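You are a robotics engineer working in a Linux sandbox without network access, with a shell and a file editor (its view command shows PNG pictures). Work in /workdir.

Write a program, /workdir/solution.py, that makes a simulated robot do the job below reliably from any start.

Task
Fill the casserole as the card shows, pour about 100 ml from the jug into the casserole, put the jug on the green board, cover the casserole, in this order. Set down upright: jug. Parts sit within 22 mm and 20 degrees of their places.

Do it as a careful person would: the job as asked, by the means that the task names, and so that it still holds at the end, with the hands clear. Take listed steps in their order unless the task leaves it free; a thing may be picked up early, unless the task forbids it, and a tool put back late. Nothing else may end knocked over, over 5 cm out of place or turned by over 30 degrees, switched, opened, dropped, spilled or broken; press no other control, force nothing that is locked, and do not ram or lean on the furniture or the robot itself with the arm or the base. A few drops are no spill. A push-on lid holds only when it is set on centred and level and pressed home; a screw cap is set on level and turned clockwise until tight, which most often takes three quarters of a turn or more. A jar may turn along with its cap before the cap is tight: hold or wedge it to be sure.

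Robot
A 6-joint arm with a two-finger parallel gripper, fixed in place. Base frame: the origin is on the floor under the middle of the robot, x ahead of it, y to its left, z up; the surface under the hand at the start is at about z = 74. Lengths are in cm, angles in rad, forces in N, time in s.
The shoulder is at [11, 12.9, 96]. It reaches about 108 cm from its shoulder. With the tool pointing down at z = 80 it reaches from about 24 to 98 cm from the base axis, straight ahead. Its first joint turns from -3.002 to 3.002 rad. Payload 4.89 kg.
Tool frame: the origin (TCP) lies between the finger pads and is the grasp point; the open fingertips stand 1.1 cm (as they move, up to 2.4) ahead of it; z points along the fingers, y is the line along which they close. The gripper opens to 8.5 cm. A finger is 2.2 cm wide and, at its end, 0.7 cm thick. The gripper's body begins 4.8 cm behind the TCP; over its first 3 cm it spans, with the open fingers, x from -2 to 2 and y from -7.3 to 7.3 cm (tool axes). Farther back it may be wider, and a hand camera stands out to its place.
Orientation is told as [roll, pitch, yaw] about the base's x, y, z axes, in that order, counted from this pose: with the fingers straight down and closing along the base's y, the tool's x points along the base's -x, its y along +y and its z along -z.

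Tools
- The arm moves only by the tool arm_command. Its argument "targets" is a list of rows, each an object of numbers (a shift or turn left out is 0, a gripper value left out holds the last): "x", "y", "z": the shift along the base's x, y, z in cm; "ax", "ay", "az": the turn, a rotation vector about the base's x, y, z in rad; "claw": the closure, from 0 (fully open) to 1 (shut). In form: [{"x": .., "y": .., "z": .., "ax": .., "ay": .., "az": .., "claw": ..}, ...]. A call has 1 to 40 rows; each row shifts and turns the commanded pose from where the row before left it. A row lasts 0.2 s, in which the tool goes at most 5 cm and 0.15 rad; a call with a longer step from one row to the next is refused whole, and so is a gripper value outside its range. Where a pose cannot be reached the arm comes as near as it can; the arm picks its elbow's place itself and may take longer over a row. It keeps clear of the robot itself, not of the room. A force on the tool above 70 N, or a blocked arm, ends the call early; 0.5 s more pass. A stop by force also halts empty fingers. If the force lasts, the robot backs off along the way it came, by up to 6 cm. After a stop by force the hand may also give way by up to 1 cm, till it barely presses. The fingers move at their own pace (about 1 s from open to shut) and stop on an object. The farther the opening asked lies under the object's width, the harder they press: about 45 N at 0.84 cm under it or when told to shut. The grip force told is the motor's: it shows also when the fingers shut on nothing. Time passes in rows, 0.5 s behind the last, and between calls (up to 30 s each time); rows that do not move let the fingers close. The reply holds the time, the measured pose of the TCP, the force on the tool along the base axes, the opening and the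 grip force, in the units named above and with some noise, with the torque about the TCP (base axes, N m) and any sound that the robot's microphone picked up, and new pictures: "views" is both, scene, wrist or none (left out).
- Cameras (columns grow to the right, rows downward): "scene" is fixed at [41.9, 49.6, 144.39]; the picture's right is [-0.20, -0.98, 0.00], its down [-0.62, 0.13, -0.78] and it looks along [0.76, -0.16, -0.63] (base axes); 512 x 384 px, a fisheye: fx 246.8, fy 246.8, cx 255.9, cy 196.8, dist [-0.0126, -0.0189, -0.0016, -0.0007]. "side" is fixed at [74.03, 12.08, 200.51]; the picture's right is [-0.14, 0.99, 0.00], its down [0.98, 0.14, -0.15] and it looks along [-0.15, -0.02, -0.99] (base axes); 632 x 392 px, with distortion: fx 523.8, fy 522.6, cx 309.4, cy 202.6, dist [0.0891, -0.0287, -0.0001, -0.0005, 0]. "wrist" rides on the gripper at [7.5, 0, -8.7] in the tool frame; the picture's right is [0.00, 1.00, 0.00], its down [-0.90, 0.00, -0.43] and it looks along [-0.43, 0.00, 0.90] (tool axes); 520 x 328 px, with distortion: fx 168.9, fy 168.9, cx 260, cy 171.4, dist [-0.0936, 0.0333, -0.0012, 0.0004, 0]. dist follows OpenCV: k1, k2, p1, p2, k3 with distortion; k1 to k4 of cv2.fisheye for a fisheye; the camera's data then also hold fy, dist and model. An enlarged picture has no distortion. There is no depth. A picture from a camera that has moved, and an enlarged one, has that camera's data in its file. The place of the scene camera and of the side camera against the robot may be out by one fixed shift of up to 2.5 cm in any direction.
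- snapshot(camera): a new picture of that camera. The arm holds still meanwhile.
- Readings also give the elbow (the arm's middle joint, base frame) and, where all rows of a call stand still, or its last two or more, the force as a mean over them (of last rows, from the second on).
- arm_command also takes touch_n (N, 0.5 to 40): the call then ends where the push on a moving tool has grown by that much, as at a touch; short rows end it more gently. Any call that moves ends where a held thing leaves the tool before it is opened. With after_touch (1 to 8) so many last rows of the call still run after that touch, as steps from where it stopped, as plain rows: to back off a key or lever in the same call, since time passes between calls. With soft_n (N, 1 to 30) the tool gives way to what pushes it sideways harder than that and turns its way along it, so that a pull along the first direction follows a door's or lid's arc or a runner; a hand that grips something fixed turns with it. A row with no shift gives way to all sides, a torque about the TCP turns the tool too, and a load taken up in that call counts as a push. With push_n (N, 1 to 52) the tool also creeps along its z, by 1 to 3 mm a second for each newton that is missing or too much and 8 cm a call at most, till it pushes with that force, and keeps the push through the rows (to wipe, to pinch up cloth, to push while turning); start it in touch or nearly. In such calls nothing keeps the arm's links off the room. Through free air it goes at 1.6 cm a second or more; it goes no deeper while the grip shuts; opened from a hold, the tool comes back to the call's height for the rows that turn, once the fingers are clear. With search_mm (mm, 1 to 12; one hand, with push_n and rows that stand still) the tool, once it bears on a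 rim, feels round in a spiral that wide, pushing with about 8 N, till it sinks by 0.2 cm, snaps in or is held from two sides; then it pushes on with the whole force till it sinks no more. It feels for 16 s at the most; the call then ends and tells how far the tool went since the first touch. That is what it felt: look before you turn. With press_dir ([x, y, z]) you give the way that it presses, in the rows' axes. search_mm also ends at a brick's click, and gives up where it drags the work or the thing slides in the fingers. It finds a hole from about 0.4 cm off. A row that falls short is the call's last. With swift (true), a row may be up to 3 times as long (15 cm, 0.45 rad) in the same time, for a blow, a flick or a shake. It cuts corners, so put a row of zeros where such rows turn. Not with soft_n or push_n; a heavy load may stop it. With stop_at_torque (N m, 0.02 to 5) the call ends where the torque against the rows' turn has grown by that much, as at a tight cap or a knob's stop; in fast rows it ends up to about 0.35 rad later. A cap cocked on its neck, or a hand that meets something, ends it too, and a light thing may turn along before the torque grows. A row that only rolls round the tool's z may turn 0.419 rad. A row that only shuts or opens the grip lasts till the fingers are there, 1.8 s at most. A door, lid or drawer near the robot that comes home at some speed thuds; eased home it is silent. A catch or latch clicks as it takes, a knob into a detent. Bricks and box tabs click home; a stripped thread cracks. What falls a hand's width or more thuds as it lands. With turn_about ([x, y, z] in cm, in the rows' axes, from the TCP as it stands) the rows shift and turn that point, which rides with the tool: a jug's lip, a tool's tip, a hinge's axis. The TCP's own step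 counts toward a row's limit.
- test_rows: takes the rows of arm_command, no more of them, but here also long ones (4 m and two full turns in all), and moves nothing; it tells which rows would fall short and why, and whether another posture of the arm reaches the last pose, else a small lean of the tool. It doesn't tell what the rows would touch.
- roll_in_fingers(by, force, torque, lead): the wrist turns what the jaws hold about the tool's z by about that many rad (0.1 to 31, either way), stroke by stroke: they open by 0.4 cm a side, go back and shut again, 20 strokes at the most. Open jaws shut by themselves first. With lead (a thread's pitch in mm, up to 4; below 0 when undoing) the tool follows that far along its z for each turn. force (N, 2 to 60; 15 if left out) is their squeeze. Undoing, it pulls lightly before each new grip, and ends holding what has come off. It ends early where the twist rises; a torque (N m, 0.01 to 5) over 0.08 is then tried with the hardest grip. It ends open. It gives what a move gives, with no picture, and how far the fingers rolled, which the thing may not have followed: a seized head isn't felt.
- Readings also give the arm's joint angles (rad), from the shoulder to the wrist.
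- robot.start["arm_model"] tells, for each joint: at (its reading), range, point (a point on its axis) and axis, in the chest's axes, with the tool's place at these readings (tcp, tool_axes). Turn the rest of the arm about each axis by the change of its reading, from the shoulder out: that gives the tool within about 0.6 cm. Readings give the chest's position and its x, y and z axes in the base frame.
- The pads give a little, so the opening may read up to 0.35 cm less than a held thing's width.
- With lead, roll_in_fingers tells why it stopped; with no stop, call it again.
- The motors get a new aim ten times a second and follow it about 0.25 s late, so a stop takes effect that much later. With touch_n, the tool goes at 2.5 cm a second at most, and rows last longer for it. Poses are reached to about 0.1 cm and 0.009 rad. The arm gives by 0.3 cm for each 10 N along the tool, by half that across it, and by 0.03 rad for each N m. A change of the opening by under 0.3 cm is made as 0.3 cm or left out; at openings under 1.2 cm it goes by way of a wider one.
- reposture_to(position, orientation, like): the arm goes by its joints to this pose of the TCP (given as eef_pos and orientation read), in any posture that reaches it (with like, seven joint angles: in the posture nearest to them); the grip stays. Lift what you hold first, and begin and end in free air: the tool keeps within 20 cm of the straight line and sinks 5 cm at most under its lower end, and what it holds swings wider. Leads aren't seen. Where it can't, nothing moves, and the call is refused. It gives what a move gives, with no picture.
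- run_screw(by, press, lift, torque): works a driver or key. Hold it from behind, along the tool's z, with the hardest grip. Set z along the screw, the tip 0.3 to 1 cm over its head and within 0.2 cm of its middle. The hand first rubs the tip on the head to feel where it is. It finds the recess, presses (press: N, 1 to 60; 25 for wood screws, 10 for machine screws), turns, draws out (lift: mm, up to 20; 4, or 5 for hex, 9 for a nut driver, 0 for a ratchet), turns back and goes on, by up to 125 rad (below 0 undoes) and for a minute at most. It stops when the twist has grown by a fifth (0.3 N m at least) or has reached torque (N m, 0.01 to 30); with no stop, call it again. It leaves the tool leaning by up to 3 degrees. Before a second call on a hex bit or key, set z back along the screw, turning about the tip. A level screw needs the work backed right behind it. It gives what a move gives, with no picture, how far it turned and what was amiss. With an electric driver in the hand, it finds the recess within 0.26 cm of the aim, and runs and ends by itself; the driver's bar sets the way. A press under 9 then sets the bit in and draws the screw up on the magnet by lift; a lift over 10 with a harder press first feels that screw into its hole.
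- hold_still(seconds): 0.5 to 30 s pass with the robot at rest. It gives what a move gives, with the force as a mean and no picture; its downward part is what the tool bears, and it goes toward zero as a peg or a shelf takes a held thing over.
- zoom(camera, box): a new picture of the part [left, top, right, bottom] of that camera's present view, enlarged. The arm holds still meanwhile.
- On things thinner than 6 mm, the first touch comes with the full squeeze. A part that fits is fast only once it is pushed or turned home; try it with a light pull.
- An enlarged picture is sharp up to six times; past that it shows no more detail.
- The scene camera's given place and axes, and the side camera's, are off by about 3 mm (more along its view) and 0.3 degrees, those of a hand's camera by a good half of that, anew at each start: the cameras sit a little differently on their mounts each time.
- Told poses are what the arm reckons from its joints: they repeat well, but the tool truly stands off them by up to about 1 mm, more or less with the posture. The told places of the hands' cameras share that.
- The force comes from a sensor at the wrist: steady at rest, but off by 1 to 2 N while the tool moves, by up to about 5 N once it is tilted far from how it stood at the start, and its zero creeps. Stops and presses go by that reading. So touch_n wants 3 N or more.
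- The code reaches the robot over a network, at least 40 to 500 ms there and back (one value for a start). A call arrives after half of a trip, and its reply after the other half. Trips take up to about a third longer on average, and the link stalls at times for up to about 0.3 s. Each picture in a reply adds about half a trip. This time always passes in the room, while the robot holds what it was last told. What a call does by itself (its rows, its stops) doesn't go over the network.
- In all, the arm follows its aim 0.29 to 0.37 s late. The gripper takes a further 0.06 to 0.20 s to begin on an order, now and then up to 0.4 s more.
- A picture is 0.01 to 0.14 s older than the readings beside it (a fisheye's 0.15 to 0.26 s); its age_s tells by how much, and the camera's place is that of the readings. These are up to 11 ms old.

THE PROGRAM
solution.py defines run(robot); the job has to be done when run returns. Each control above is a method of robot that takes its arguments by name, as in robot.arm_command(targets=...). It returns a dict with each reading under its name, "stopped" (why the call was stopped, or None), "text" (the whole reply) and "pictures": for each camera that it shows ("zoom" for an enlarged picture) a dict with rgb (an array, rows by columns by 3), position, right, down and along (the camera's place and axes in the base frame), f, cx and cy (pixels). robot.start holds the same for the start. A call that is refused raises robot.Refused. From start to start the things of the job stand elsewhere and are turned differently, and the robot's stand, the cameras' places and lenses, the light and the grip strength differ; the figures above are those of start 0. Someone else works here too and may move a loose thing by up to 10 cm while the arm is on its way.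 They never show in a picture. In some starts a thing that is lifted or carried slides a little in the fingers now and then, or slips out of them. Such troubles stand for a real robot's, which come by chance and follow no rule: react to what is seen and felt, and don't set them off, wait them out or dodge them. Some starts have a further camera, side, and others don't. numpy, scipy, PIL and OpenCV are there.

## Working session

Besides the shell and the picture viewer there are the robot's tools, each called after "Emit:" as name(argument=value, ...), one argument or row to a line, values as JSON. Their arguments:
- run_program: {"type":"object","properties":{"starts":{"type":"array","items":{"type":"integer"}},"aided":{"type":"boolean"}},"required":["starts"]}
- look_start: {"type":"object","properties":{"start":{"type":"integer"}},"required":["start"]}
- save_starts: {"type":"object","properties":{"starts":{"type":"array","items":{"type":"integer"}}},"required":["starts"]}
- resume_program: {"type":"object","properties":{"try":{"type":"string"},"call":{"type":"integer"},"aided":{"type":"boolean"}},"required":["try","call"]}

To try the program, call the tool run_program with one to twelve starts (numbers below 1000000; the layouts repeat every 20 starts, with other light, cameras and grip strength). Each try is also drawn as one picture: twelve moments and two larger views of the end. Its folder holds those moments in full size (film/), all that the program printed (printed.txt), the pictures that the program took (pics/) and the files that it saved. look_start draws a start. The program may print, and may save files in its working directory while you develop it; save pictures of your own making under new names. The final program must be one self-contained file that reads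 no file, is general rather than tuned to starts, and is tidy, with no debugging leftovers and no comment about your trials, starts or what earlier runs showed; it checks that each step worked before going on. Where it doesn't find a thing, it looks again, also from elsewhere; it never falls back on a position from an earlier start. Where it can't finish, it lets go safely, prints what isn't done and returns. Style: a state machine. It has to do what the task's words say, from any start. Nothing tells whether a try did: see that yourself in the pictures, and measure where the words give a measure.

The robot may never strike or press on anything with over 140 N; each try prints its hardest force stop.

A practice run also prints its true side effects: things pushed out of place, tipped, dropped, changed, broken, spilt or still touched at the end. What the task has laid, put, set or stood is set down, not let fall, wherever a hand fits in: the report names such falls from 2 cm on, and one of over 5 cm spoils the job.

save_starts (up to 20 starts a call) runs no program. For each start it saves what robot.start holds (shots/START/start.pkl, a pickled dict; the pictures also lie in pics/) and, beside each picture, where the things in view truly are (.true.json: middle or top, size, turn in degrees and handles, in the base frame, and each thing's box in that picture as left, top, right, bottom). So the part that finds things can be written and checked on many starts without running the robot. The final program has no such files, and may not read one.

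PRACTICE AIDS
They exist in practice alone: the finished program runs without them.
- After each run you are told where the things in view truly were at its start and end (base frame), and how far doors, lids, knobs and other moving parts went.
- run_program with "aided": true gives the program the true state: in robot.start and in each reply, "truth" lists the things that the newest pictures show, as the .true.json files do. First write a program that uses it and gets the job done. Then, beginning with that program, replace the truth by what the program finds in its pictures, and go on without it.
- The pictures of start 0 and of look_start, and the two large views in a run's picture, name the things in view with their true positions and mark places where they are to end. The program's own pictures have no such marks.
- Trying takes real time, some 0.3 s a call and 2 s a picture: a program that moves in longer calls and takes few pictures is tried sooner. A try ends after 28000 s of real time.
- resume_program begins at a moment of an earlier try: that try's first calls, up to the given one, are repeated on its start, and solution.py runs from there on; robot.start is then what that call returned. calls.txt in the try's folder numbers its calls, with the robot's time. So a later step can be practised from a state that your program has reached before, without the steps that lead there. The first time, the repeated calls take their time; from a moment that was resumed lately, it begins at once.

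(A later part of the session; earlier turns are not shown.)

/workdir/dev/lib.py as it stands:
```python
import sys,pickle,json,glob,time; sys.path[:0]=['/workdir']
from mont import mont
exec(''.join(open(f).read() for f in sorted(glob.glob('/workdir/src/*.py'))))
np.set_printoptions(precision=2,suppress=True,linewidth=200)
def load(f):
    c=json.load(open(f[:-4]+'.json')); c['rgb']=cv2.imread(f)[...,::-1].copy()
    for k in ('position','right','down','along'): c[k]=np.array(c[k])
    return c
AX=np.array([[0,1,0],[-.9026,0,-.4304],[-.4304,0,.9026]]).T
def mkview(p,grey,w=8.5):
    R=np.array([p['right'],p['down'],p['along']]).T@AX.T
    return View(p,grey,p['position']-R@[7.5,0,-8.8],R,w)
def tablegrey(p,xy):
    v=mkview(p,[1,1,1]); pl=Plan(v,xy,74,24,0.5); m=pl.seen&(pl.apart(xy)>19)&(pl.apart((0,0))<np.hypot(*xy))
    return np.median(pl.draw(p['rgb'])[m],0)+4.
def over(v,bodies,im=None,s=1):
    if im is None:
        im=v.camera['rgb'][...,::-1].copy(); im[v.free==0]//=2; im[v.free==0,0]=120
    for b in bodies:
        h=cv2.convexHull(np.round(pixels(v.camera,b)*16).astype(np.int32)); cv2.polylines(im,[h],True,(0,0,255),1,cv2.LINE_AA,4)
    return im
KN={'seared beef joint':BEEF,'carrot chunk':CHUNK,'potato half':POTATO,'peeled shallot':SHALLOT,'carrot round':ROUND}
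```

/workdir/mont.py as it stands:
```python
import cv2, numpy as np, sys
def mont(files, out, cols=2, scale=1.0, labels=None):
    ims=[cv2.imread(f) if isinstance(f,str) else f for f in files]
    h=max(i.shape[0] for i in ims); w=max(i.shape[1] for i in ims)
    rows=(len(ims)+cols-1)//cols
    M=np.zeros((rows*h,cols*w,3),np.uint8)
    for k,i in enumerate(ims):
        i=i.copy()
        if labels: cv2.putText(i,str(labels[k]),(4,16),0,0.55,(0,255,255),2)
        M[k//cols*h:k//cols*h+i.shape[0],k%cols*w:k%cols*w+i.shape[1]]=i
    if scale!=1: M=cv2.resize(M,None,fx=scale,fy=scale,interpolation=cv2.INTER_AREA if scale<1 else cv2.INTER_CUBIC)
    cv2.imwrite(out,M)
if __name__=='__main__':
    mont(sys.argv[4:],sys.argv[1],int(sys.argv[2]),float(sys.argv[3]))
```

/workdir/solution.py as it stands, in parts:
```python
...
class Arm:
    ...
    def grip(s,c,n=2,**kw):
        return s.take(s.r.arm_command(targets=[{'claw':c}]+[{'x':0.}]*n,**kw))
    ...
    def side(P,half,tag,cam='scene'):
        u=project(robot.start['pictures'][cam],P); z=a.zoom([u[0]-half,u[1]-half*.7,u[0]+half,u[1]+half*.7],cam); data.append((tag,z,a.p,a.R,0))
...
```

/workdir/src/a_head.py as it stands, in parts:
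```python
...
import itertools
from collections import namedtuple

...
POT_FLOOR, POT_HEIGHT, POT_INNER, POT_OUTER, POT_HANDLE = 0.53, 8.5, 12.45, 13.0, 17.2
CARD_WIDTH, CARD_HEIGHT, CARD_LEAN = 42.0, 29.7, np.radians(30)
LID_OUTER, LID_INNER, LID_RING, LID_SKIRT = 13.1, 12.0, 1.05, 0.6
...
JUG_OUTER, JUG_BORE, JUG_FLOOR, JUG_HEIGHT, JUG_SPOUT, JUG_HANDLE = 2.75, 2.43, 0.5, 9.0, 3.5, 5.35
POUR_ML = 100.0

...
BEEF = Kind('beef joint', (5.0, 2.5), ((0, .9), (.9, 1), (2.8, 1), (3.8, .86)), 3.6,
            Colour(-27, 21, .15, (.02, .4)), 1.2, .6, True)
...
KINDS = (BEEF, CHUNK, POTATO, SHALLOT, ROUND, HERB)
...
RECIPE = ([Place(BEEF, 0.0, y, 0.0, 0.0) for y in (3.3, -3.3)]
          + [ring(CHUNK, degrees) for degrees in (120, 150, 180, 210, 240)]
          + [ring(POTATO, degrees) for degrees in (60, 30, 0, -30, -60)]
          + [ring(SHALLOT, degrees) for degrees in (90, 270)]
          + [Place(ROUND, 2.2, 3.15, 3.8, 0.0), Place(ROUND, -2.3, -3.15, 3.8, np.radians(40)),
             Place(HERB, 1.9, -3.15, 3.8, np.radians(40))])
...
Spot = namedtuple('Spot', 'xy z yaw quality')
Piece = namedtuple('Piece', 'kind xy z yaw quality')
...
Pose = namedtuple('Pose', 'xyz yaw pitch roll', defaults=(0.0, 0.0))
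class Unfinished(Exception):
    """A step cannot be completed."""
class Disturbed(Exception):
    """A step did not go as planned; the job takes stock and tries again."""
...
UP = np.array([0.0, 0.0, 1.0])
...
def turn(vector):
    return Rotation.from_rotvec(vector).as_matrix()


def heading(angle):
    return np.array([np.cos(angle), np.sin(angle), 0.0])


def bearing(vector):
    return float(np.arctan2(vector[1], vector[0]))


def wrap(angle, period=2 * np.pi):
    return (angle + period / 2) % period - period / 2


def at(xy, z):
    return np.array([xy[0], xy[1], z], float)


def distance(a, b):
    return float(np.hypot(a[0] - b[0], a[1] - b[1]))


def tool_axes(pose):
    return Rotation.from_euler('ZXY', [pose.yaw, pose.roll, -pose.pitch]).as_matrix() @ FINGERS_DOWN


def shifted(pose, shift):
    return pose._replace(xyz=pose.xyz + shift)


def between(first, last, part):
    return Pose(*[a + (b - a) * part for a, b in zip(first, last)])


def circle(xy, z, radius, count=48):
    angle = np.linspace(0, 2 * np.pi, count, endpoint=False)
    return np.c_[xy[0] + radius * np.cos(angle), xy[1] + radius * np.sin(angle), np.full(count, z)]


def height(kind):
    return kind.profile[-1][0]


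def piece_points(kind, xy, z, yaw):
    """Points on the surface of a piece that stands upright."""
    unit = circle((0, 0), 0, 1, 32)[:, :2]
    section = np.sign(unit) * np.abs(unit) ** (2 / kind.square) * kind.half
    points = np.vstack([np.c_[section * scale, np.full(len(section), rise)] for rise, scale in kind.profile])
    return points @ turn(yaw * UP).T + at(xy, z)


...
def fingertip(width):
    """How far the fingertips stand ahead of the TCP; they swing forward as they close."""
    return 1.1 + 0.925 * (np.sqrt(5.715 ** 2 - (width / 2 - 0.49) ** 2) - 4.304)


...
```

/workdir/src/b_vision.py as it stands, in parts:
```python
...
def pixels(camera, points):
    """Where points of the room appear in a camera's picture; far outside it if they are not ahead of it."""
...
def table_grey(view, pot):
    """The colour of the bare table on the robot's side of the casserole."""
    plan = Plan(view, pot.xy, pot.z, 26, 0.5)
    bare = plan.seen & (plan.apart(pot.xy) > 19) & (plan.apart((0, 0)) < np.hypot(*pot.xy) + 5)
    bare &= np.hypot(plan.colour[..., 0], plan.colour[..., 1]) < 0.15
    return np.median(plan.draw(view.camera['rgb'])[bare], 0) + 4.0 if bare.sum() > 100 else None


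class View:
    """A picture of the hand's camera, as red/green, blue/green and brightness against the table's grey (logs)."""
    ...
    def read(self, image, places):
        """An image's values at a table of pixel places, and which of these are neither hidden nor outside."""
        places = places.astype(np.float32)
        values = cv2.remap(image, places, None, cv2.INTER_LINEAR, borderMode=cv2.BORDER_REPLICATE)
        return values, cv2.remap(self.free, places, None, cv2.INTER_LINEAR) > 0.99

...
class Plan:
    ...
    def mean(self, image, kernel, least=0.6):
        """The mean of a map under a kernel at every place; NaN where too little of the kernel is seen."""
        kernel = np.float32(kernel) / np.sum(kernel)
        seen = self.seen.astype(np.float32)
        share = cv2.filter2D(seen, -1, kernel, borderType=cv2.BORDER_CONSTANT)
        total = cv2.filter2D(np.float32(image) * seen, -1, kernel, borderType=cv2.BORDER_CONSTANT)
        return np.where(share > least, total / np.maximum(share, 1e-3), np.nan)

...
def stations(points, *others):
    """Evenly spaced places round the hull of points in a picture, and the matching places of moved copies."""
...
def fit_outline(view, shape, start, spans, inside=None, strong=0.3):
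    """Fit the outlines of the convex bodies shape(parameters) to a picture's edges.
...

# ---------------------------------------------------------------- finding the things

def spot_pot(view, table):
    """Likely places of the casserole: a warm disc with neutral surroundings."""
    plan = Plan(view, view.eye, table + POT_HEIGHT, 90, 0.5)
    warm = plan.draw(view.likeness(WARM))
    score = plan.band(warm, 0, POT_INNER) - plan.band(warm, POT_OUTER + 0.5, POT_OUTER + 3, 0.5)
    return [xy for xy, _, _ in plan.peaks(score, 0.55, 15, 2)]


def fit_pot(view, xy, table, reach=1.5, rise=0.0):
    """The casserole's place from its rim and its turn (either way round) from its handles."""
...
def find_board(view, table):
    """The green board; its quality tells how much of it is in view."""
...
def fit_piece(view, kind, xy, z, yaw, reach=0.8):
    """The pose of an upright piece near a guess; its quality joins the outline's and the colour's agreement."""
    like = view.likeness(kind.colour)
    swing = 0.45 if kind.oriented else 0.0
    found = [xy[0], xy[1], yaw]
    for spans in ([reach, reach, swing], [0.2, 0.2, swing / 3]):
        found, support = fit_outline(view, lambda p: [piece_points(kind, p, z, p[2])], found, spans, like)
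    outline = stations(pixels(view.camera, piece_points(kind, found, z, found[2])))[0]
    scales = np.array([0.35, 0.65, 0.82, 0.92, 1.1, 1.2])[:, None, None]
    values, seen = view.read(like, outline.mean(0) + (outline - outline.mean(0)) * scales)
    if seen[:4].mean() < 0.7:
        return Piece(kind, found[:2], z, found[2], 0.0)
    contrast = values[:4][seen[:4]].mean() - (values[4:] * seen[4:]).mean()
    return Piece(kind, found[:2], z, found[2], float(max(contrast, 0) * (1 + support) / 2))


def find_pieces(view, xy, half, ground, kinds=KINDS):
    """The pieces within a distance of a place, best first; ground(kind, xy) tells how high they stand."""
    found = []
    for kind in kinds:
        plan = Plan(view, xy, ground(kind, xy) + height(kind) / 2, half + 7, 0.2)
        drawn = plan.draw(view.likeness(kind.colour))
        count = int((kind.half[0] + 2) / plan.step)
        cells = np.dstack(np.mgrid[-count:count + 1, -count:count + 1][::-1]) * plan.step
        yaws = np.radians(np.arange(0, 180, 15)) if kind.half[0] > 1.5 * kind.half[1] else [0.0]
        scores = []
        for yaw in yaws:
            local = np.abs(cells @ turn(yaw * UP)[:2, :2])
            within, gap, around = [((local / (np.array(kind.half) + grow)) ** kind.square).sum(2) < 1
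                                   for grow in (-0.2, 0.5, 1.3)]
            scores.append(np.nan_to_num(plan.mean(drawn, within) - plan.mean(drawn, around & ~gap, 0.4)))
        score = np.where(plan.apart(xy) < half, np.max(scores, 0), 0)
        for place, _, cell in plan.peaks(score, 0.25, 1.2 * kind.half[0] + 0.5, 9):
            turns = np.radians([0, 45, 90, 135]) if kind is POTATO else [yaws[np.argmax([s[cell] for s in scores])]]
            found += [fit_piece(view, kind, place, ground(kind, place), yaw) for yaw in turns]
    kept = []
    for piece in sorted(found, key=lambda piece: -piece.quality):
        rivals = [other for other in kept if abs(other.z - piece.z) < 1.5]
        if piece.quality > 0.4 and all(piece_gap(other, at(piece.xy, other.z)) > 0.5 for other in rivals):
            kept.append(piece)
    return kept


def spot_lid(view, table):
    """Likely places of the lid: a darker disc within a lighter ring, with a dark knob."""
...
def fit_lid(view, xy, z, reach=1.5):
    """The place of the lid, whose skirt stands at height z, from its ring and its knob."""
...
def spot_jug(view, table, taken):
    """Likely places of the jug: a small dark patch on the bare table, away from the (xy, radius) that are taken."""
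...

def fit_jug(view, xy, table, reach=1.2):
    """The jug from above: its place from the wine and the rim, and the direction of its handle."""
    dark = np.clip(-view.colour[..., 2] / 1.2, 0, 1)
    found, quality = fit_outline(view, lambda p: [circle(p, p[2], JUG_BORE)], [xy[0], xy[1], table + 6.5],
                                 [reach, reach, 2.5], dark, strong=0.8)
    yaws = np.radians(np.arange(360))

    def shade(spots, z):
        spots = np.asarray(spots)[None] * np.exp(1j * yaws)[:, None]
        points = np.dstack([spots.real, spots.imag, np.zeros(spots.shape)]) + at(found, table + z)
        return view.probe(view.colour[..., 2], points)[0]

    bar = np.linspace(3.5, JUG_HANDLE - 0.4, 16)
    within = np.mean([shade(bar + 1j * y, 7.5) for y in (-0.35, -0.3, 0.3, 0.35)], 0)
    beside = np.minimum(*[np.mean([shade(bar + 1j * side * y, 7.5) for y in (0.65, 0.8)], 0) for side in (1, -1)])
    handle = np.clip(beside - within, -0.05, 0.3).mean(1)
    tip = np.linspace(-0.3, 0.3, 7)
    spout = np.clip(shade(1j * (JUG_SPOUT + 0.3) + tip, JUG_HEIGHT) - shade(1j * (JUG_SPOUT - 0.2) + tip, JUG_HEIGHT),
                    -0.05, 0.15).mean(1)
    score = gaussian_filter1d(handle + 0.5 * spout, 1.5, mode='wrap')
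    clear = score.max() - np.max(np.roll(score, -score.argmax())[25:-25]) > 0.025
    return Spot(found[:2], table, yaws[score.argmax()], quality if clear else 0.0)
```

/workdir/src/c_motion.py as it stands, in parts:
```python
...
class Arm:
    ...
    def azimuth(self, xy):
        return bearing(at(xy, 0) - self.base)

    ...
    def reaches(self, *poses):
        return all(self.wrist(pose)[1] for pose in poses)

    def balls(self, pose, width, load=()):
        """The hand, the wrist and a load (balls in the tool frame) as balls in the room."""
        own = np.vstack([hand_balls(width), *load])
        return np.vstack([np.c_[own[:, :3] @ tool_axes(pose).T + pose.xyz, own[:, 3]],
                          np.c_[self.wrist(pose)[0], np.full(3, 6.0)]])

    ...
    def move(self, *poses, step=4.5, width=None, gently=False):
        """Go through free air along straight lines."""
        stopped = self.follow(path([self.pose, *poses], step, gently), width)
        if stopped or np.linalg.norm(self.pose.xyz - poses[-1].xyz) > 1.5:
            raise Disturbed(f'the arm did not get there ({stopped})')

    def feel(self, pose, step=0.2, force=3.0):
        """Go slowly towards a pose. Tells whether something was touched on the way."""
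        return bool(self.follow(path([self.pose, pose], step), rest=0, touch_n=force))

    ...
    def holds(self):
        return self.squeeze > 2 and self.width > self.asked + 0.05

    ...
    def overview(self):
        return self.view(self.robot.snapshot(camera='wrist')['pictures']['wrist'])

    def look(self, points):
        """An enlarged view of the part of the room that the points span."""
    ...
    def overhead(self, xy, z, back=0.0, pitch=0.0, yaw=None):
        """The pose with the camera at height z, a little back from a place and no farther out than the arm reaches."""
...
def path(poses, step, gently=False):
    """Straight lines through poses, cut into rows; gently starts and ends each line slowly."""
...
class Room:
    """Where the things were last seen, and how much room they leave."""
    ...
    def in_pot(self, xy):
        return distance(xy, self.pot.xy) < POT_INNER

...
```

```bash
cd /workdir && python - <<'E'
s=open('src/b_vision.py').read()
s=s.replace('''def fit_jug(view''','''def fit_wine(view, xy, table, reach=1.5):
    """The place of the jug from the dark body of its wine, seen from any side."""
    def wine(p):
        return [np.vstack([circle(p, z, JUG_BORE) for z in (table + JUG_FLOOR, p[2])])]

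    dark = np.clip(-view.colour[..., 2] / 1.2, 0, 1)
    best = Spot(xy, table, None, 0.0)
    for level in (2.0, 4.5, 7.0):
        found, support = fit_outline(view, wine, [xy[0], xy[1], table + level], [reach, reach, 1.4], dark, strong=0.8)
        quality = support * min(2.5 * contrast(view, dark, wine(found)[0]), 1)
        if quality > best.quality:
            best = Spot(found[:2], table, None, quality)
    return best


def fit_jug(view''')
a=s.index('    outline = stations(pixels(view.camera, piece_points'); b=s.index('def find_pieces')
s=s[:a]+'''    quality = contrast(view, like, piece_points(kind, found, z, found[2])) * (1 + support) / 2
    return Piece(kind, found[:2], z, found[2], quality)


'''+s[b:]
s=s.replace('''# ---------------------------------------------------------------- finding the things
''','''def contrast(view, image, body):
    """How much higher an image is within a convex body's outline than round it; zero if much of it is hidden."""
    outline = stations(pixels(view.camera, body))[0]
    scales = np.array([0.35, 0.65, 0.82, 0.92, 1.1, 1.2])[:, None, None]
    values, seen = view.read(image, outline.mean(0) + (outline - outline.mean(0)) * scales)
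    if seen[:4].mean() < 0.7:
        return 0.0
    return float(max(values[:4][seen[:4]].mean() - (values[4:] * seen[4:]).mean(), 0))


# ---------------------------------------------------------------- finding the things
''')
open('src/b_vision.py','w').write(s)
E
cat > src/d_job.py <<'E'


# ---------------------------------------------------------------- planning a grasp

def pinch(piece, yaw, pitch, roll):
    """The pose with the pads round a piece and the fingertips just over its foot."""
    axes, half = tool_axes(Pose(UP, yaw, pitch, roll)), piece.kind.half[1]
    tip = fingertip(2 * half)
    lowest = min((axes @ [x, y, tip])[2] for x in (-1.1, 1.1) for y in (-half - 0.5, half + 0.5))
    xy = piece.xy - axes[:2, 2] * (tip - 0.8)
    return Pose(at(xy, piece.z + piece.kind.tips - lowest), yaw, pitch, roll)


def hand_yaws(arm, piece, first):
    """The headings with which a piece can be gripped; first is the one liked best if it is round."""
    outward = arm.azimuth(piece.xy)
    yaws = piece.yaw + np.pi * np.arange(2) if piece.kind.oriented else first + np.radians(np.arange(0, 360, 30))
    return outward + wrap(yaws - outward)


def crowding(arm, room, pose, width, without=None):
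    """A cost for coming down on a pose with little room."""
    gap = min(room.gap(arm.balls(shifted(pose, rise * UP), width), without) for rise in (0, 2, 5))
    return 4 * max(0.4 - gap, 0) + 0.3 * max(1 - gap, 0)


def plan_transfer(arm, room, piece, goal, avoid=()):
    """The cheapest poses for taking a piece and for setting it down, as (cost, take, put), or None."""
    width, outward = 2 * piece.kind.half[1], arm.azimuth(piece.xy)
    takes = []
    for yaw in hand_yaws(arm, piece, outward):
        for lean in (0, 0.08, 0.14, 0.2, 0.28, 0.36):
            take = pinch(piece, yaw, lean * np.cos(outward - yaw), lean * np.sin(outward - yaw))
            if arm.reaches(take, shifted(take, 11 * UP)):
                cost = crowding(arm, room, take, width + gape(room, piece), piece) + 0.15 * abs(yaw - outward)
                tried = sum(distance(xy, piece.xy) < 2 and abs(wrap(yaw - old, np.pi)) < 0.4 for xy, old in avoid)
                takes.append((cost + lean + 2 * abs(take.roll) + tried, take))
                break
    plans = []
    for cost, take in sorted(takes, key=lambda option: option[0])[:3]:
        for yaw in hand_yaws(arm, goal, bearing(goal.xy - room.pot.xy)):
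            put = pinch(goal, yaw, take.pitch, 0.0 if piece.kind is BEEF else take.roll)
            if arm.reaches(put, shifted(put, 11 * UP)):
                twist = abs(yaw - take.yaw) + abs(yaw - arm.azimuth(goal.xy))
                plans.append((cost + crowding(arm, room, put, width + RELEASE) + 0.03 * twist, take, put))
    return min(plans, key=lambda plan: plan[0], default=None)


def gape(room, piece):
    """How much wider than a piece the fingers are opened to take it."""
    return 0.9 if room.in_pot(piece.xy) else 1.8


# ---------------------------------------------------------------- the job

class Job:
    """The state machine: each state does one step, checks it and returns the next state."""

    def __init__(self, robot):
        self.arm, self.room = Arm(robot), Room()
        self.tries = Counter()
        self.held = self.take = self.put = self.piece = None
        self.missed = []
        self.surveyed = self.inspected = self.poured = self.jug_put = self.covered = False

    def attempt(self, what, most):
        self.tries[what] += 1
        if self.tries[what] > most:
            raise Unfinished(f'could not {what}')
        return self.tries[what]

    def missing(self):
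        return [place for place in RECIPE if place not in self.room.filled]

    def decide(self):
        if not self.surveyed:
            return self.find_casserole
        if self.held:
            return self.place_piece
        if self.missing():
            return self.choose_piece
        return self.find_jug

    # ------------------------------------------------------------ moving about

    def cruise(self):
        """The height of the TCP at which the fingers and a piece clear everything but the card."""
        return self.room.table + POT_HEIGHT + 5.5

    def travel(self, goal, width=None, load=(), without=None, step=4.5, gently=False):
        """Rise if need be, go across by a way that clears the things, and come down on a pose."""
        arm, now = self.arm, self.arm.pose
        level = self.cruise() if distance(now.xyz, goal.xyz) > 2.5 else 0.0
        first, last = [pose._replace(xyz=at(pose.xyz, max(pose.xyz[2], level))) for pose in (now, goal)]
        middle = between(first, last, 0.5)
        inward = -heading(arm.azimuth(middle.xyz))
        ways = [[first, last]] + [[first, shifted(middle, pull * (inward + 0.3 * UP)), last] for pull in (6, 12, 20)]

        def room_left(way):
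            poses = path(way, 4.5)[:-1]
            return min([self.room.gap(arm.balls(pose, max(arm.width, width or 0), load), without) for pose in poses] + [1.2])

        way = max(ways, key=room_left) if room_left(ways[0]) < 1.2 else ways[0]
        way = [pose for pose, before in zip(way + [goal], [now] + way) if pose is way[-1] or
               np.linalg.norm(pose.xyz - before.xyz) > 0.2]
        arm.move(*way, step=step, width=width, gently=gently)

    def lookouts(self, *shifts):
        """Views of the table from high over the casserole, shifted to its left and towards the card."""
        pot = self.room.pot
        for left, ahead in shifts:
            xy = pot.xy + (turn(pot.yaw * UP) @ [-left, ahead, 0])[:2]
            self.travel(self.arm.overhead(xy, self.room.table + 50, back=8))
            yield self.arm.overview()

    # ------------------------------------------------------------ finding the way about

    def find_casserole(self):
        arm, room = self.arm, self.room
        self.attempt('find the casserole', 5)
        here = arm.pose._replace(xyz=at(arm.pose.xyz, max(arm.pose.xyz[2], room.table + 34)))
        poses = [here] + [here._replace(yaw=arm.azimuth(here.xyz) + side, pitch=0.3) for side in (0.9, 0, -0.9)]
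        poses += [Pose(at(arm.base + 52 * heading(yaw), room.table + 44), yaw, 0.2) for yaw in (-0.3, -0.9, 0.2)]
        for pose in poses:
            arm.move(pose)
            for xy in spot_pot(arm.overview(), room.table):
                pot = fit_pot(arm.look(circle(xy, room.table + 6, 20)), xy, room.table, 2.5, 1.0)
                if pot.quality > 0.7 and self.measure_casserole(pot.xy):
                    return self.decide if self.surveyed else self.find_card
        return self.find_casserole

    def measure_casserole(self, xy):
        """Take the casserole's place and turn from above. Gives the view, or None if it is not there."""
        arm, room = self.arm, self.room
        for yaw in arm.azimuth(xy) + np.array([0, 0.6]):
            self.travel(arm.overhead(xy, room.table + 40, back=8, yaw=yaw))
            view = arm.look(circle(xy, room.table + 4, 27))
            pot = fit_pot(view, xy, room.table, 2.5, 0.0 if self.surveyed else 2.0)
            if pot.quality > 0.7 and pot.yaw is not None:
                away = room.card.yaw if room.card else arm.azimuth(pot.xy)
                room.pot = pot._replace(yaw=away - np.pi / 2 + wrap(pot.yaw - away + np.pi / 2, np.pi))
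                return view
        return None

    def find_card(self):
        arm, room = self.arm, self.room
        for back in (8, 14, 3):
            self.travel(arm.overhead(room.pot.xy, room.table + 40, back, 0.0 if back == 8 else 0.25))
            view = arm.overview()
            card, grey = find_card(view, room.pot), table_grey(view, room.pot)
            if card and card.quality > 0.6:
                room.card, arm.grey = card, arm.grey if grey is None else grey
                return self.feel_floor
        raise Unfinished('could not find the card')

    def feel_floor(self):
        """Take the table's height from a touch on the floor of the empty casserole."""
        arm, room = self.arm, self.room
        expected = Pose(at(room.pot.xy, room.pot.z + POT_FLOOR + fingertip(2.0)), arm.pose.yaw)
        arm.move(shifted(expected, 12 * UP), shifted(expected, 2.5 * UP), width=2.0)
        touched = arm.feel(shifted(expected, -2 * UP))
        table = arm.pose.xyz[2] - fingertip(arm.width) - POT_FLOOR
        arm.move(shifted(expected, 12 * UP))
        if not touched or abs(table - room.pot.z) > 1.8:
            raise Disturbed('the floor of the casserole is not where it was seen')
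        room.table, self.surveyed = table, True
        return self.decide if self.measure_casserole(room.pot.xy) else self.find_casserole

    def survey_board(self):
        """Take the board's place and the pieces on and round it from above. Tells whether it was found."""
        arm, room = self.arm, self.room
        guesses = itertools.chain([room.board], (find_board(view, room.table) for view in
                                                 self.lookouts((0, 0), (-25, -8), (-45, -15), (20, -10))))
        for guess in filter(None, guesses):
            for _ in range(2):
                self.travel(arm.overhead(guess.xy, room.table + 42, back=11, pitch=-0.1))
                view = arm.look(circle(guess.xy, room.table + 2, 23))
                guess = find_board(view, room.table)
                if not guess:
                    break
                if guess.quality > 0.8:
                    room.board = guess
                    room.loose = [piece for piece in room.loose if distance(piece.xy, guess.xy) > 24 or room.in_pot(piece.xy)]
                    room.loose += [piece for piece in find_pieces(view, guess.xy, 24, room.ground)
                                   if self.out_in_the_open(piece)]
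                    return True
        return False

    def out_in_the_open(self, piece):
        """Whether a piece is neither in the casserole nor a mere picture on the card."""
        card = self.room.card
        ahead, aside, _ = at(piece.xy - card.xy, 0) @ turn(card.yaw * UP)
        return distance(piece.xy, self.room.pot.xy) > POT_OUTER + 1 and (ahead < 0 or abs(aside) > CARD_WIDTH / 2)

    # ------------------------------------------------------------ filling

    def choose_piece(self):
        """Pick the piece for the next place: the farthest first, as the first places suit a leaning hand best."""
        arm, room, place = self.arm, self.room, self.missing()[0]
        options = []
        for piece in room.loose:
            plan = plan_transfer(arm, room, piece, room.goal(place), self.missed) if piece.kind is place.kind else None
            if plan:
                options.append((plan[0] - 0.05 * distance(piece.xy, arm.base) - 3 * piece.quality, piece, *plan[1:]))
        if not options:
            return self.search_piece
        _, self.piece, self.take, self.put = min(options, key=lambda option: option[0])
        return self.take_piece

    def search_piece(self):
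        place = self.missing()[0]
        self.attempt(f'find {place.kind.name} {RECIPE.index(place) + 1}', 5)
        self.survey_board()
        return self.choose_piece

    def take_piece(self):
        arm, room, place, piece = self.arm, self.room, self.missing()[0], self.piece
        self.attempt(f'take {place.kind.name} {RECIPE.index(place) + 1}', 10)
        kind, width = piece.kind, 2 * piece.kind.half[1]
        self.travel(self.take._replace(xyz=at(self.take.xyz, self.cruise())), width + gape(room, piece))
        view = arm.look(circle(piece.xy, piece.z + 1, kind.half[0] + 5))
        seen = find_pieces(view, piece.xy, 3, room.ground, [other for other in KINDS if other.colour == kind.colour])
        room.loose = [other for other in room.loose if other is not piece]
        if not seen or seen[0].kind is not kind:
            return self.search_piece
        piece = seen[0]
        room.loose.append(piece)
        plan = plan_transfer(arm, room, piece, room.goal(place), self.missed)
        if not plan:
            return self.choose_piece
        _, take, self.put = plan
        self.missed.append((piece.xy, take.yaw))
        above = shifted(take, (height(kind) + 0.6) * UP)
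        turning = abs(take.yaw - arm.pose.yaw) > 0.3
        arm.move(*[take._replace(xyz=at(take.xyz, self.cruise()))] * turning, above, step=3.5)
        if arm.feel(take, step=0.5, force=4) and arm.pose.xyz[2] > take.xyz[2] + 0.4:
            raise Disturbed(f'the fingers met something over the {kind.name}')
        arm.grip(width - kind.squeeze)
        if arm.squeeze < 5:
            arm.grip(width - kind.squeeze - 0.3)
        if not arm.holds():
            raise Disturbed(f'the fingers closed on no {kind.name}')
        self.held, self.take = kind, take
        room.loose = [other for other in room.loose if other is not piece]
        self.missed.pop()
        arm.move(take._replace(xyz=at(take.xyz, self.cruise())), step=3)
        self.keep_hold()
        return self.place_piece

    def keep_hold(self):
        if not self.arm.holds():
            raise Disturbed('what was held has left the fingers')

    def place_piece(self):
        arm, room, place = self.arm, self.room, self.missing()[0]
        self.attempt(f'place {place.kind.name} {RECIPE.index(place) + 1}', 10)
        kind, put = place.kind, self.put
        load = [np.array([[x, 0, 1.5, kind.half[1]] for x in (kind.half[1] - kind.half[0], kind.half[0] - kind.half[1])])]
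        self.travel(put._replace(xyz=at(put.xyz, self.cruise())), load=load)
        self.keep_hold()
        pot = fit_pot(arm.overview(), room.pot.xy, room.table, 1.0)
        if pot.quality < 0.6 or distance(pot.xy, room.pot.xy) > 0.7:
            return self.find_casserole
        arm.move(shifted(put, 2.2 * UP), step=3.5)
        touched = arm.feel(shifted(put, -1.0 * UP), step=0.25)
        self.keep_hold()
        arm.grip(max(arm.width + 0.7, 2 * kind.half[1] + RELEASE))
        self.held = None
        arm.move(put._replace(xyz=at(put.xyz, self.cruise())), step=3.5)
        goal = room.goal(place)
        seen = fit_piece(arm.look(circle(room.pot.xy, room.table + 2, 12)), kind, goal.xy, goal.z, goal.yaw, 1.2)
        room.filled.append(place)
        return self.decide

    # ------------------------------------------------------------ the jug

    def find_jug(self):
        arm, room = self.arm, self.room
        for view in self.lookouts((15, -8), (0, -18), (30, -12), (-20, -12)):
            if not room.lid:
                for xy in spot_lid(view, room.table):
                    lid = fit_lid(arm.look(circle(xy, room.table + 2, 17)), xy, room.table)
                    if lid.quality > 0.6:
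                        room.lid = lid
                        break
            taken = [(room.pot.xy, POT_OUTER + 2)] + ([(room.lid.xy, LID_OUTER + 2)] if room.lid else [])
            for xy in spot_jug(view, room.table, taken):
                jug = fit_wine(arm.look(circle(xy, room.table + 4, 10)), xy, room.table)
                if jug.quality > 0.6 and self.out_in_the_open(jug):
                    room.jug = jug
                    return self.take_jug
        raise Unfinished('could not find the jug')

    def take_jug(self):
        arm, room = self.arm, self.room
        self.travel(arm.overhead(room.jug.xy, room.table + 27, pitch=-0.2))
        room.jug = fit_jug(arm.look(circle(room.jug.xy, room.table + 8, 7)), room.jug.xy, room.table)
        self.travel(arm.overhead(room.lid.xy, room.table + 30, back=4, pitch=-0.1))
        room.lid = fit_lid(arm.look(circle(room.lid.xy, room.table + 2, 16)), room.lid.xy, room.table)
        return None

    # ------------------------------------------------------------ when things go wrong

    def recover(self):
        arm = self.arm
        self.attempt('go on after so many upsets', 40)
        if self.held and not arm.holds():
            self.held = None
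        if not self.held:
            arm.grip(arm.width + 0.8)
        arm.move(arm.pose._replace(xyz=at(arm.pose.xyz, max(arm.pose.xyz[2], self.cruise()))), step=2.5)
        if self.surveyed and not self.held and self.missing():
            return self.search_piece
        return self.decide

    def give_up(self, reason):
        print(f'Not finished: {reason}.')


def run(robot):
    job = Job(robot)
    state = job.decide
    try:
        while state:
            try:
                state = state()
            except Disturbed as upset:
                print(f'Trying again: {upset}.')
                state = job.recover
    except (Unfinished, robot.Refused) as reason:
        job.give_up(reason)
E
sed -i 's/^from collections import namedtuple/from collections import Counter, namedtuple/; s/^POUR_ML = 100.0/POUR_ML = 100.0\nRELEASE = 0.6/' src/a_head.py
cat > dev/tail.py <<'E'


# ======== development tail
import pickle as _pk, sys as _sys, time as _time, traceback as _tb
np.set_printoptions(precision=2, suppress=True, linewidth=200)
_LOG, _S, _F = [], dict(t=0.0, truth=None, job=None, n=0), open('log.txt', 'w')
def _f(x):
    if isinstance(x, Piece): return '%s%s z%.2f y%.0f q%.2f' % (x.kind.name, np.array(x.xy), x.z, np.degrees(x.yaw), x.quality)
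    if isinstance(x, Spot): return '%s z%.2f y%s q%.2f' % (np.array(x.xy), x.z, None if x.yaw is None else round(np.degrees(x.yaw)), x.quality)
    if isinstance(x, Pose): return '%s y%.0f p%.0f r%.0f' % (x.xyz, *np.degrees(x[1:]))
    if isinstance(x, (list, tuple)): return '[' + ', '.join(map(_f, x)) + ']'
    if isinstance(x, float): return '%.2f' % x
    if isinstance(x, Kind): return x.name
    return str(x)
def _say(*a):
    print('%6.1f' % _S['t'], *[_f(x) for x in a], file=_F, flush=True)
def _wrapfn(name):
    f = globals()[name]
    def g(*a, **k):
        r = f(*a, **k)
        if _sys._getframe(1).f_code.co_name not in ('find_pieces', '<listcomp>') or name == 'find_pieces': _say('    ', name, '->', r)
        return r
    globals()[name] = g
for _n in ('spot_pot fit_pot find_card find_board fit_piece find_pieces spot_lid fit_lid spot_jug fit_wine fit_jug wine_depth').split():
    if _n in globals(): _wrapfn(_n)
_note, _view = Arm.note, Arm.view
def _note2(self, r):
    s = _note(self, r); _S['t'] = r['t']; _S['n'] += 1
    _say('  #', self.pose, 'w%.2f/%.2f %.1fN' % (self.width, getattr(self, 'asked', 0), self.squeeze), self.force, s or '', *[(k, r[k]) for k in r if 'sound' in k or 'hear' in k or 'micro' in k])
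    return s
def _view2(self, p):
    _LOG.append(dict(pic=p, xyz=self.pose.xyz, axes=self.axes, width=self.width, grey=self.grey, state=_S.get('state'), t=_S['t'], truth=_S['truth'], by=_sys._getframe(2).f_code.co_name))
    _say('   pic', len(_LOG) - 1, _LOG[-1]['by'])
    return _view(self, p)
Arm.note, Arm.view = _note2, _view2
class _Spy:
    def __init__(s, r): s._r = r
    def __getattr__(s, k):
        v = getattr(s._r, k)
        if k in ('zoom', 'snapshot'):
            def g(**kw):
                r = v(**kw); _S['truth'] = r.get('truth'); return r
            return g
        return v
def run(robot):
    job = Job(_Spy(robot)); state = job.decide
    if 'DEV' in globals(): state = DEV(job) or state
    try:
        while state:
            try:
                _S['state'] = state.__name__; _say('STATE', state.__name__)
                state = state()
            except Disturbed as upset:
                print('%.0f again: %s' % (_S['t'], upset)); _say('DISTURBED', upset)
                state = job.recover
    except (Unfinished, robot.Refused) as reason:
        _say('GIVEUP', reason); job.give_up(reason)
    except Exception:
        _say(_tb.format_exc()); print(_tb.format_exc()[-400:])
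    finally:
        r = job.room
        _pk.dump(dict(log=_LOG, room={k: (tuple(v) if v else None) for k, v in vars(r).items() if k in ('pot', 'card', 'board', 'jug', 'lid')}, table=r.table), open('data.pkl', 'wb'))
E
cat > mk.sh <<'E'
#!/bin/bash
# mk.sh [final | extra dev file]
cd /workdir
if [ "$1" = final ]; then cat src/*.py > solution.py; else cat src/*.py dev/tail.py $1 > solution.py; fi
python -m py_compile solution.py && wc -l solution.py
E
chmod +x mk.sh
cat > dev/x_survey.py <<'E'
def DEV(job):
    def decide():
        if not job.surveyed: return job.find_casserole
        job.survey_board()
        return job.find_jug
    job.decide=decide
    return decide
E
./mk.sh dev/x_survey.py
```

```text
1147 solution.py
```

Emit:
run_program(
  starts=[0,8],
  aided=true,
)

```text
start 0: the program ran to its end; ended at 42 s after 24 calls; force stops 0; side effects: none; picture: runs/007_start0/film.png
truly, at the start (base frame, cm): casserole middle [69.1, 12.6, 78.3], turned -93.0 degrees; seared beef joint middle [66.6, -20.4, 76.7], turned 19.0 degrees; seared beef joint middle [79.1, -16.9, 76.7], turned 13.0 degrees; carrot chunk middle [70.8, -46.9, 76.2], turned 73.0 degrees; carrot chunk middle [76.9, -45.2, 76.2], turned 19.0 degrees; carrot chunk middle [83.1, -43.5, 76.2], turned 159.0 degrees; carrot chunk middle [89.2, -41.8, 76.2], turned 68.0 degrees; carrot chunk middle [69.1, -40.9, 76.2], turned 61.0 degrees; potato half middle [67.4, -34.8, 76.0], turned 107.0 degrees; potato half middle [73.5, -33.1, 76.0], turned -163.0 degrees; potato half middle [79.7, -31.4, 76.0], turned 131.0 degrees; potato half middle [85.9, -29.6, 76.0], turned 52.0 degrees; potato half middle [87.6, -35.7, 76.0], turned 122.0 degrees; peeled shallot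 middle [75.2, -39.1, 76.4], turned 22.0 degrees; peeled shallot middle [81.4, -37.4, 76.4], turned 103.0 degrees; carrot round middle [65.6, -28.3, 75.4], turned 129.0 degrees
truly, at the end (base frame, cm): casserole middle [69.1, 12.6, 78.3], turned -93.0 degrees; seared beef joint middle [66.6, -20.4, 76.7], turned 19.0 degrees; seared beef joint middle [79.1, -16.9, 76.7], turned 13.0 degrees; carrot chunk middle [70.8, -46.9, 76.2], turned 73.0 degrees; carrot chunk middle [76.9, -45.2, 76.2], turned 19.0 degrees; carrot chunk middle [83.1, -43.5, 76.2], turned 159.0 degrees; carrot chunk middle [89.2, -41.8, 76.2], turned 68.0 degrees; carrot chunk middle [69.1, -40.9, 76.2], turned 61.0 degrees; potato half middle [67.4, -34.8, 76.0], turned 107.0 degrees; potato half middle [73.5, -33.1, 76.0], turned -163.0 degrees; potato half middle [79.7, -31.4, 76.0], turned 131.0 degrees; potato half middle [85.9, -29.6, 76.0], turned 52.0 degrees; potato half middle [87.6, -35.7, 76.0], turned 122.0 degrees; peeled shallot middle [75.2, -39.1, 76.4], turned 22.0 degrees; peeled shallot middle [81.4, -37.4, 76.4], turned 103.0 degrees; carrot round middle [65.6, -28.3, 75.4], turned 129.0 degrees

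start 8: the program ran to its end; ended at 36 s after 24 calls; force stops 0; side effects: none; picture: runs/007_start8/film.png
truly, at the start (base frame, cm): casserole middle [62.4, -50.6, 78.3], turned -137.0 degrees; seared beef joint middle [21.1, -53.9, 76.7], turned -15.0 degrees; seared beef joint middle [33.5, -57.9, 76.7], turned -20.0 degrees; carrot chunk middle [10.0, -78.4, 76.2], turned 39.0 degrees; carrot chunk middle [16.1, -80.4, 76.2], turned -14.0 degrees; carrot chunk middle [22.2, -82.3, 76.2], turned 125.0 degrees; carrot chunk middle [28.3, -84.3, 76.2], turned 35.0 degrees; carrot chunk middle [11.9, -72.4, 76.2], turned 28.0 degrees; potato half middle [13.8, -66.4, 76.0], turned 73.0 degrees; potato half middle [19.9, -68.4, 76.0], turned 164.0 degrees; potato half middle [26.0, -70.3, 76.0], turned 98.0 degrees; potato half middle [32.1, -72.3, 76.0], turned 18.0 degrees; potato half middle [30.2, -78.3, 76.0], turned 89.0 degrees; peeled shallot middle [18.0, -74.4, 76.4], turned -11.0 degrees; peeled shallot middle [24.1, -76.3, 76.4], turned 69.0 degrees; carrot round middle [15.9, -60.0, 75.4], turned 96.0 degrees
truly, at the end (base frame, cm): casserole middle [62.4, -50.6, 78.3], turned -137.0 degrees; seared beef joint middle [21.1, -53.9, 76.7], turned -15.0 degrees; seared beef joint middle [33.5, -57.9, 76.7], turned -20.0 degrees; carrot chunk middle [10.0, -78.4, 76.2], turned 39.0 degrees; carrot chunk middle [16.1, -80.4, 76.2], turned -14.0 degrees; carrot chunk middle [22.2, -82.3, 76.2], turned 125.0 degrees; carrot chunk middle [28.3, -84.3, 76.2], turned 35.0 degrees; carrot chunk middle [11.9, -72.4, 76.2], turned 28.0 degrees; potato half middle [13.8, -66.4, 76.0], turned 73.0 degrees; potato half middle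 [19.9, -68.4, 76.0], turned 164.0 degrees; potato half middle [26.0, -70.3, 76.0], turned 98.0 degrees; potato half middle [32.1, -72.3, 76.0], turned 18.0 degrees; potato half middle [30.2, -78.3, 76.0], turned 89.0 degrees; peeled shallot middle [18.0, -74.4, 76.4], turned -11.0 degrees; peeled shallot middle [24.1, -76.3, 76.4], turned 69.0 degrees; carrot round middle [15.9, -60.0, 75.4], turned 96.0 degrees
```

```bash
cd /workdir; grep -v '  # ' runs/007_start0/log.txt | cut -c1-260; grep -v '  # ' runs/007_start8/log.txt | cut -c1-160 | grep -v pic; grep -A3 'STATE feel' runs/007_start0/log.txt; grep -i 'touch\|force' runs/007_start0/log.txt | head -3; head -30 runs/007_start0/calls.txt | cut -c1-150 | tail -8
```

```text
   0.0 STATE decide
   0.0 STATE find_casserole
   1.3    pic 0 find_casserole
   1.3      spot_pot -> [[68.57 12.57]]
   1.3    pic 1 find_casserole
   1.3      fit_pot -> [69.1  12.48] z73.98 y88 q1.00
   5.2    pic 2 measure_casserole
   5.2      fit_pot -> [69.01 12.38] z74.15 y88 q0.99
   5.2 STATE find_card
   7.6    pic 3 find_card
   7.6      find_card -> [85.89 26.99] z74.15 y0 q0.85
   7.6 STATE feel_floor
  19.1    pic 4 measure_casserole
  19.1      fit_pot -> [69.01 12.38] z74.01 y88 q0.99
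  19.1 STATE decide
  21.8    pic 5 lookouts
  21.8      find_board -> [ 76.56 -31.35] z74.81 y105 q0.95
  25.9    pic 6 survey_board
  25.9      find_board -> [ 76.53 -31.15] z74.81 y106 q0.95
  25.9      find_pieces -> [potato half[ 67.33 -35.07] z74.81 y112 q0.98, potato half[ 79.73 -31.55] z74.81 y129 q0.97, potato half[ 73.53 -33.27] z74.81 y35 q0.97, potato half[ 87.73 -35.95] z74.81 y116 q0.95, carrot chunk[ 70.73 -47.35] z74.81 y0 q0.94, carr
  25.9 STATE find_jug
  33.0    pic 7 lookouts
  33.0      spot_lid -> [[64.95 55.67], [88.95 30.77]]
  33.0    pic 8 find_jug
  33.0      fit_lid -> [64.84 55.67] z74.01 y0 q1.00
  33.0      spot_jug -> [[50.15 29.77], [ 80.15 -12.83], [87.95  3.37]]
  33.0    pic 9 find_jug
  33.0      fit_wine -> [50.32 30.14] z74.01 yNone q1.00
  33.0 STATE take_jug
  38.1    pic 10 take_jug
  38.1      fit_jug -> [50.74 29.72] z74.01 y84 q1.00
  41.5    pic 11 take_jug
  41.5      fit_lid -> [64.84 55.67] z74.01 y0 q1.00
   0.0 STATE decide
   0.0 STATE find_casserole
   1.2      spot_pot -> [[ 62.52 -51.07]]
   1.2      fit_pot -> [ 62.52 -50.82] z74.65 yNone q1.00
   5.6      fit_pot -> [ 62.52 -50.91] z74.15 y43 q1.00
   5.6 STATE find_card
   7.2      find_card -> [ 76.84 -58.52] z74.15 y-45 q1.00
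   7.2 STATE feel_floor
  17.3      fit_pot -> [ 62.52 -50.91] z74.06 y43 q1.00
  17.3 STATE decide
  19.3      find_board -> [ 24.14 -68.28] z74.86 y72 q0.89
  22.9      find_board -> [ 23.52 -68.45] z74.86 y72 q0.94
  22.9      find_pieces -> [potato half[ 26.04 -70.85] z74.86 y99 q0.98, potato half[ 32.12 -72.85] z74.86 y19 q0.98, potato half[ 13.72 -66.85] z74.86 y77 q0.9
  22.9 STATE find_jug
  28.9      spot_lid -> [[ 98.29 -25.38], [ 79.39 -76.38]]
  28.9      fit_lid -> [ 98.29 -25.53] z74.06 y0 q0.99
  28.9      spot_jug -> [[ 63.69 -20.68], [ 39.39 -55.48], [ 71.79 -66.88]]
  28.9      fit_wine -> [ 64.01 -20.16] z74.06 yNone q0.99
  28.9 STATE take_jug
  33.0      fit_jug -> [ 63.63 -21.24] z74.06 y50 q1.00
  35.4      fit_lid -> [ 98.14 -25.53] z74.06 y0 q0.99
   7.6 STATE feel_floor
  11.1   # [69.05 12.42 79.52] y11 p0 r0 w2.04/2.00 0.2N [-0.2  0.1  0.3] 
  15.2   # [68.98 12.42 76.92] y11 p0 r0 w2.04/2.00 0.0N [-0.1 -0.3  0.5] stopped in row 16: the force on the tool changed by as much as was asked; the commanded pose now lies on the row's line, as far along as the tool got
  17.1   # [68.98 12.39 89.05] y11 p-0 r-0 w2.04/2.00 0.1N [ 0.   0.2 -0.9] 
  15.2   # [68.98 12.42 76.92] y11 p0 r0 w2.04/2.00 0.0N [-0.1 -0.3  0.5] stopped in row 16: the force on the tool changed by as much as was asked; the commanded pose now lies on the row's line, as far along as the tool got
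17 33.0 s arm_command
18 33.5 s snapshot
19 34.5 s zoom
20 35.4 s zoom
21 38.1 s arm_command
22 38.5 s zoom
23 41.5 s arm_command
24 42.0 s zoom
```

```bash
cd /workdir && cat >> dev/lib.py <<'E'
def views(run):
    d=pickle.load(open(f'/workdir/runs/{run}/data.pkl','rb'))
    return d,[View(e['pic'],e['grey'],e['xyz'],e['axes'],e['width']) for e in d['log']]
def sheet(run,idx,out='v/a.png',cols=3,scale=1):
    d=pickle.load(open(f'/workdir/runs/{run}/data.pkl','rb'))['log']
    mont([cv2.resize(d[i]['pic']['rgb'][...,::-1],None,fx=(f:=min(520/d[i]['pic']['rgb'].shape[1],400/d[i]['pic']['rgb'].shape[0])),fy=f) for i in idx],out,cols,scale,labels=['%d %s'%(i,d[i]['by']) for i in idx])
    return d
E
python - <<'E'
exec(open('dev/lib.py').read())
d=sheet('007_start0',[2,3,6,7,8,9,10,11],cols=4,scale=.75)
print([e['pic']['rgb'].shape for e in d],[round(e['pic']['f']) for e in d])
E
```

```text
[(328, 520, 3), (327, 520, 3), (327, 520, 3), (328, 520, 3), (327, 520, 3), (328, 520, 3), (327, 520, 3), (328, 520, 3), (327, 520, 3), (327, 520, 3), (327, 520, 3), (327, 520, 3)] [169, 369, 228, 169, 229, 169, 288, 169, 548, 584, 411, 266]
```

View /workdir/v/a.png

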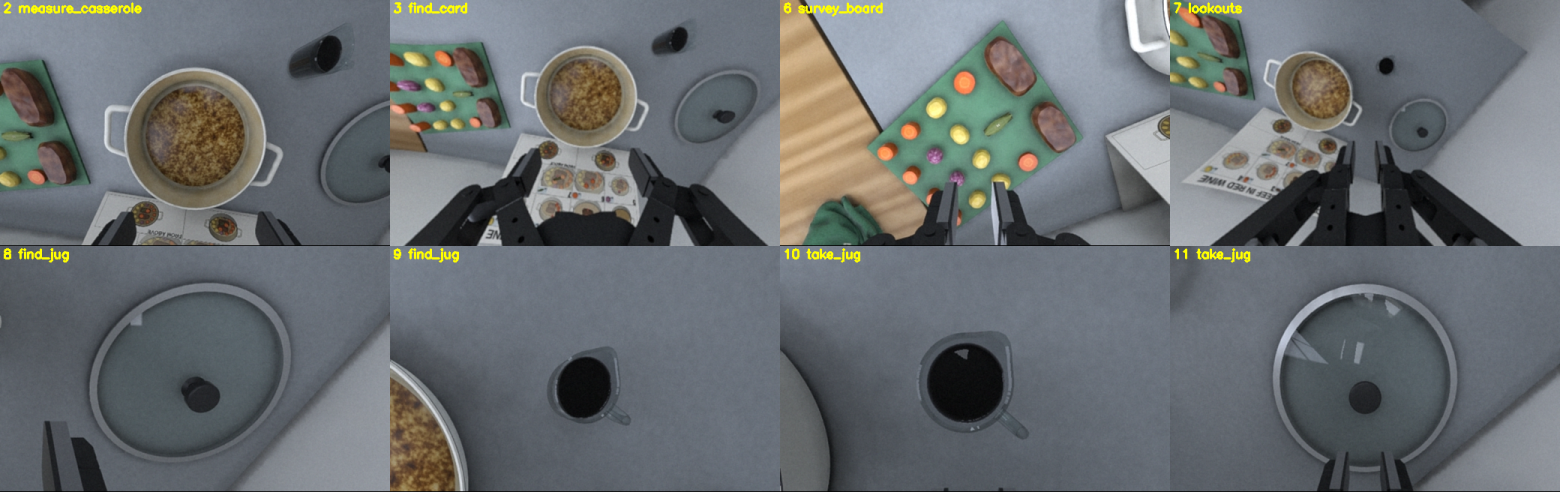

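```bash
cd /workdir && cat > dev/t6.py <<'E'
exec(open('dev/lib.py').read())
ims=[];lab=[]
for i in range(10):
    d=pickle.load(open(f'runs/004_start{i}/data.pkl','rb')); pot=[t for t in d['truth'] if t['name']=='casserole'][0]; c=np.array(pot['centre'][:2])
    g=tablegrey(d['pot'],c); py=np.radians(pot['yaw']); M=turn(py*UP)
    guess=c+(M@[-18,-18,0])[:2]
    k=min(('survey0','survey1','survey2'),key=lambda k:distance(d[k]['position'],guess)); v=mkview(d[k],g)
    J=[j for j in spot_jug(v,74,[(c,15)]) if distance(j,guess)<15]; j=fit_wine(v,J[0],74); L=spot_lid(v,74)
    print(i,(at(j.xy-c,0)@M)[:2],j.quality,[(at(l-c,0)@M)[:2] for l in L[:1]])
    s=np.arange(-9,9,.06); X,Y=np.meshgrid(s,-s); P=np.dstack([X,Y,0*X+81.5])@M.T+at(j.xy,0)
    im=cv2.remap(d[k]['rgb'],pixels(v.camera,P).astype(np.float32),None,cv2.INTER_CUBIC)[...,::-1]
    m=np.median(im); ims.append(np.clip((im-m)*3+128,0,255).astype(np.uint8)); lab.append(i)
mont(ims,'v/a.png',5,1,lab)
E
python dev/t6.py
```

```text
0 [-16.34 -19.21] 0.8532893657684326 [array([-42.64,  -6.44])]
1 [-25.32 -13.04] 1.0 [array([-42.59,   2.25])]
2 [ -9.56 -16.92] 1.0 [array([-34.66,   2.77])]
3 [-18.92 -20.24] 1.0 [array([-41. ,   3.4])]
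4 [-23.  -12.5] 1.0 [array([-48.64,   8.94])]
5 [-21.2  -18.89] 1.0 [array([-45.37,  -5.11])]
6 [-16.29 -19.39] 1.0 [array([-37.1,   9.8])]
7 [-21.21 -19.2 ] 1.0 [array([-38.87,   6.66])]
8 [-21.32 -19.18] 1.0 [array([-43.31,   6.43])]
9 [-16.   -18.42] 1.0 [array([-39.68,  -7.02])]
```

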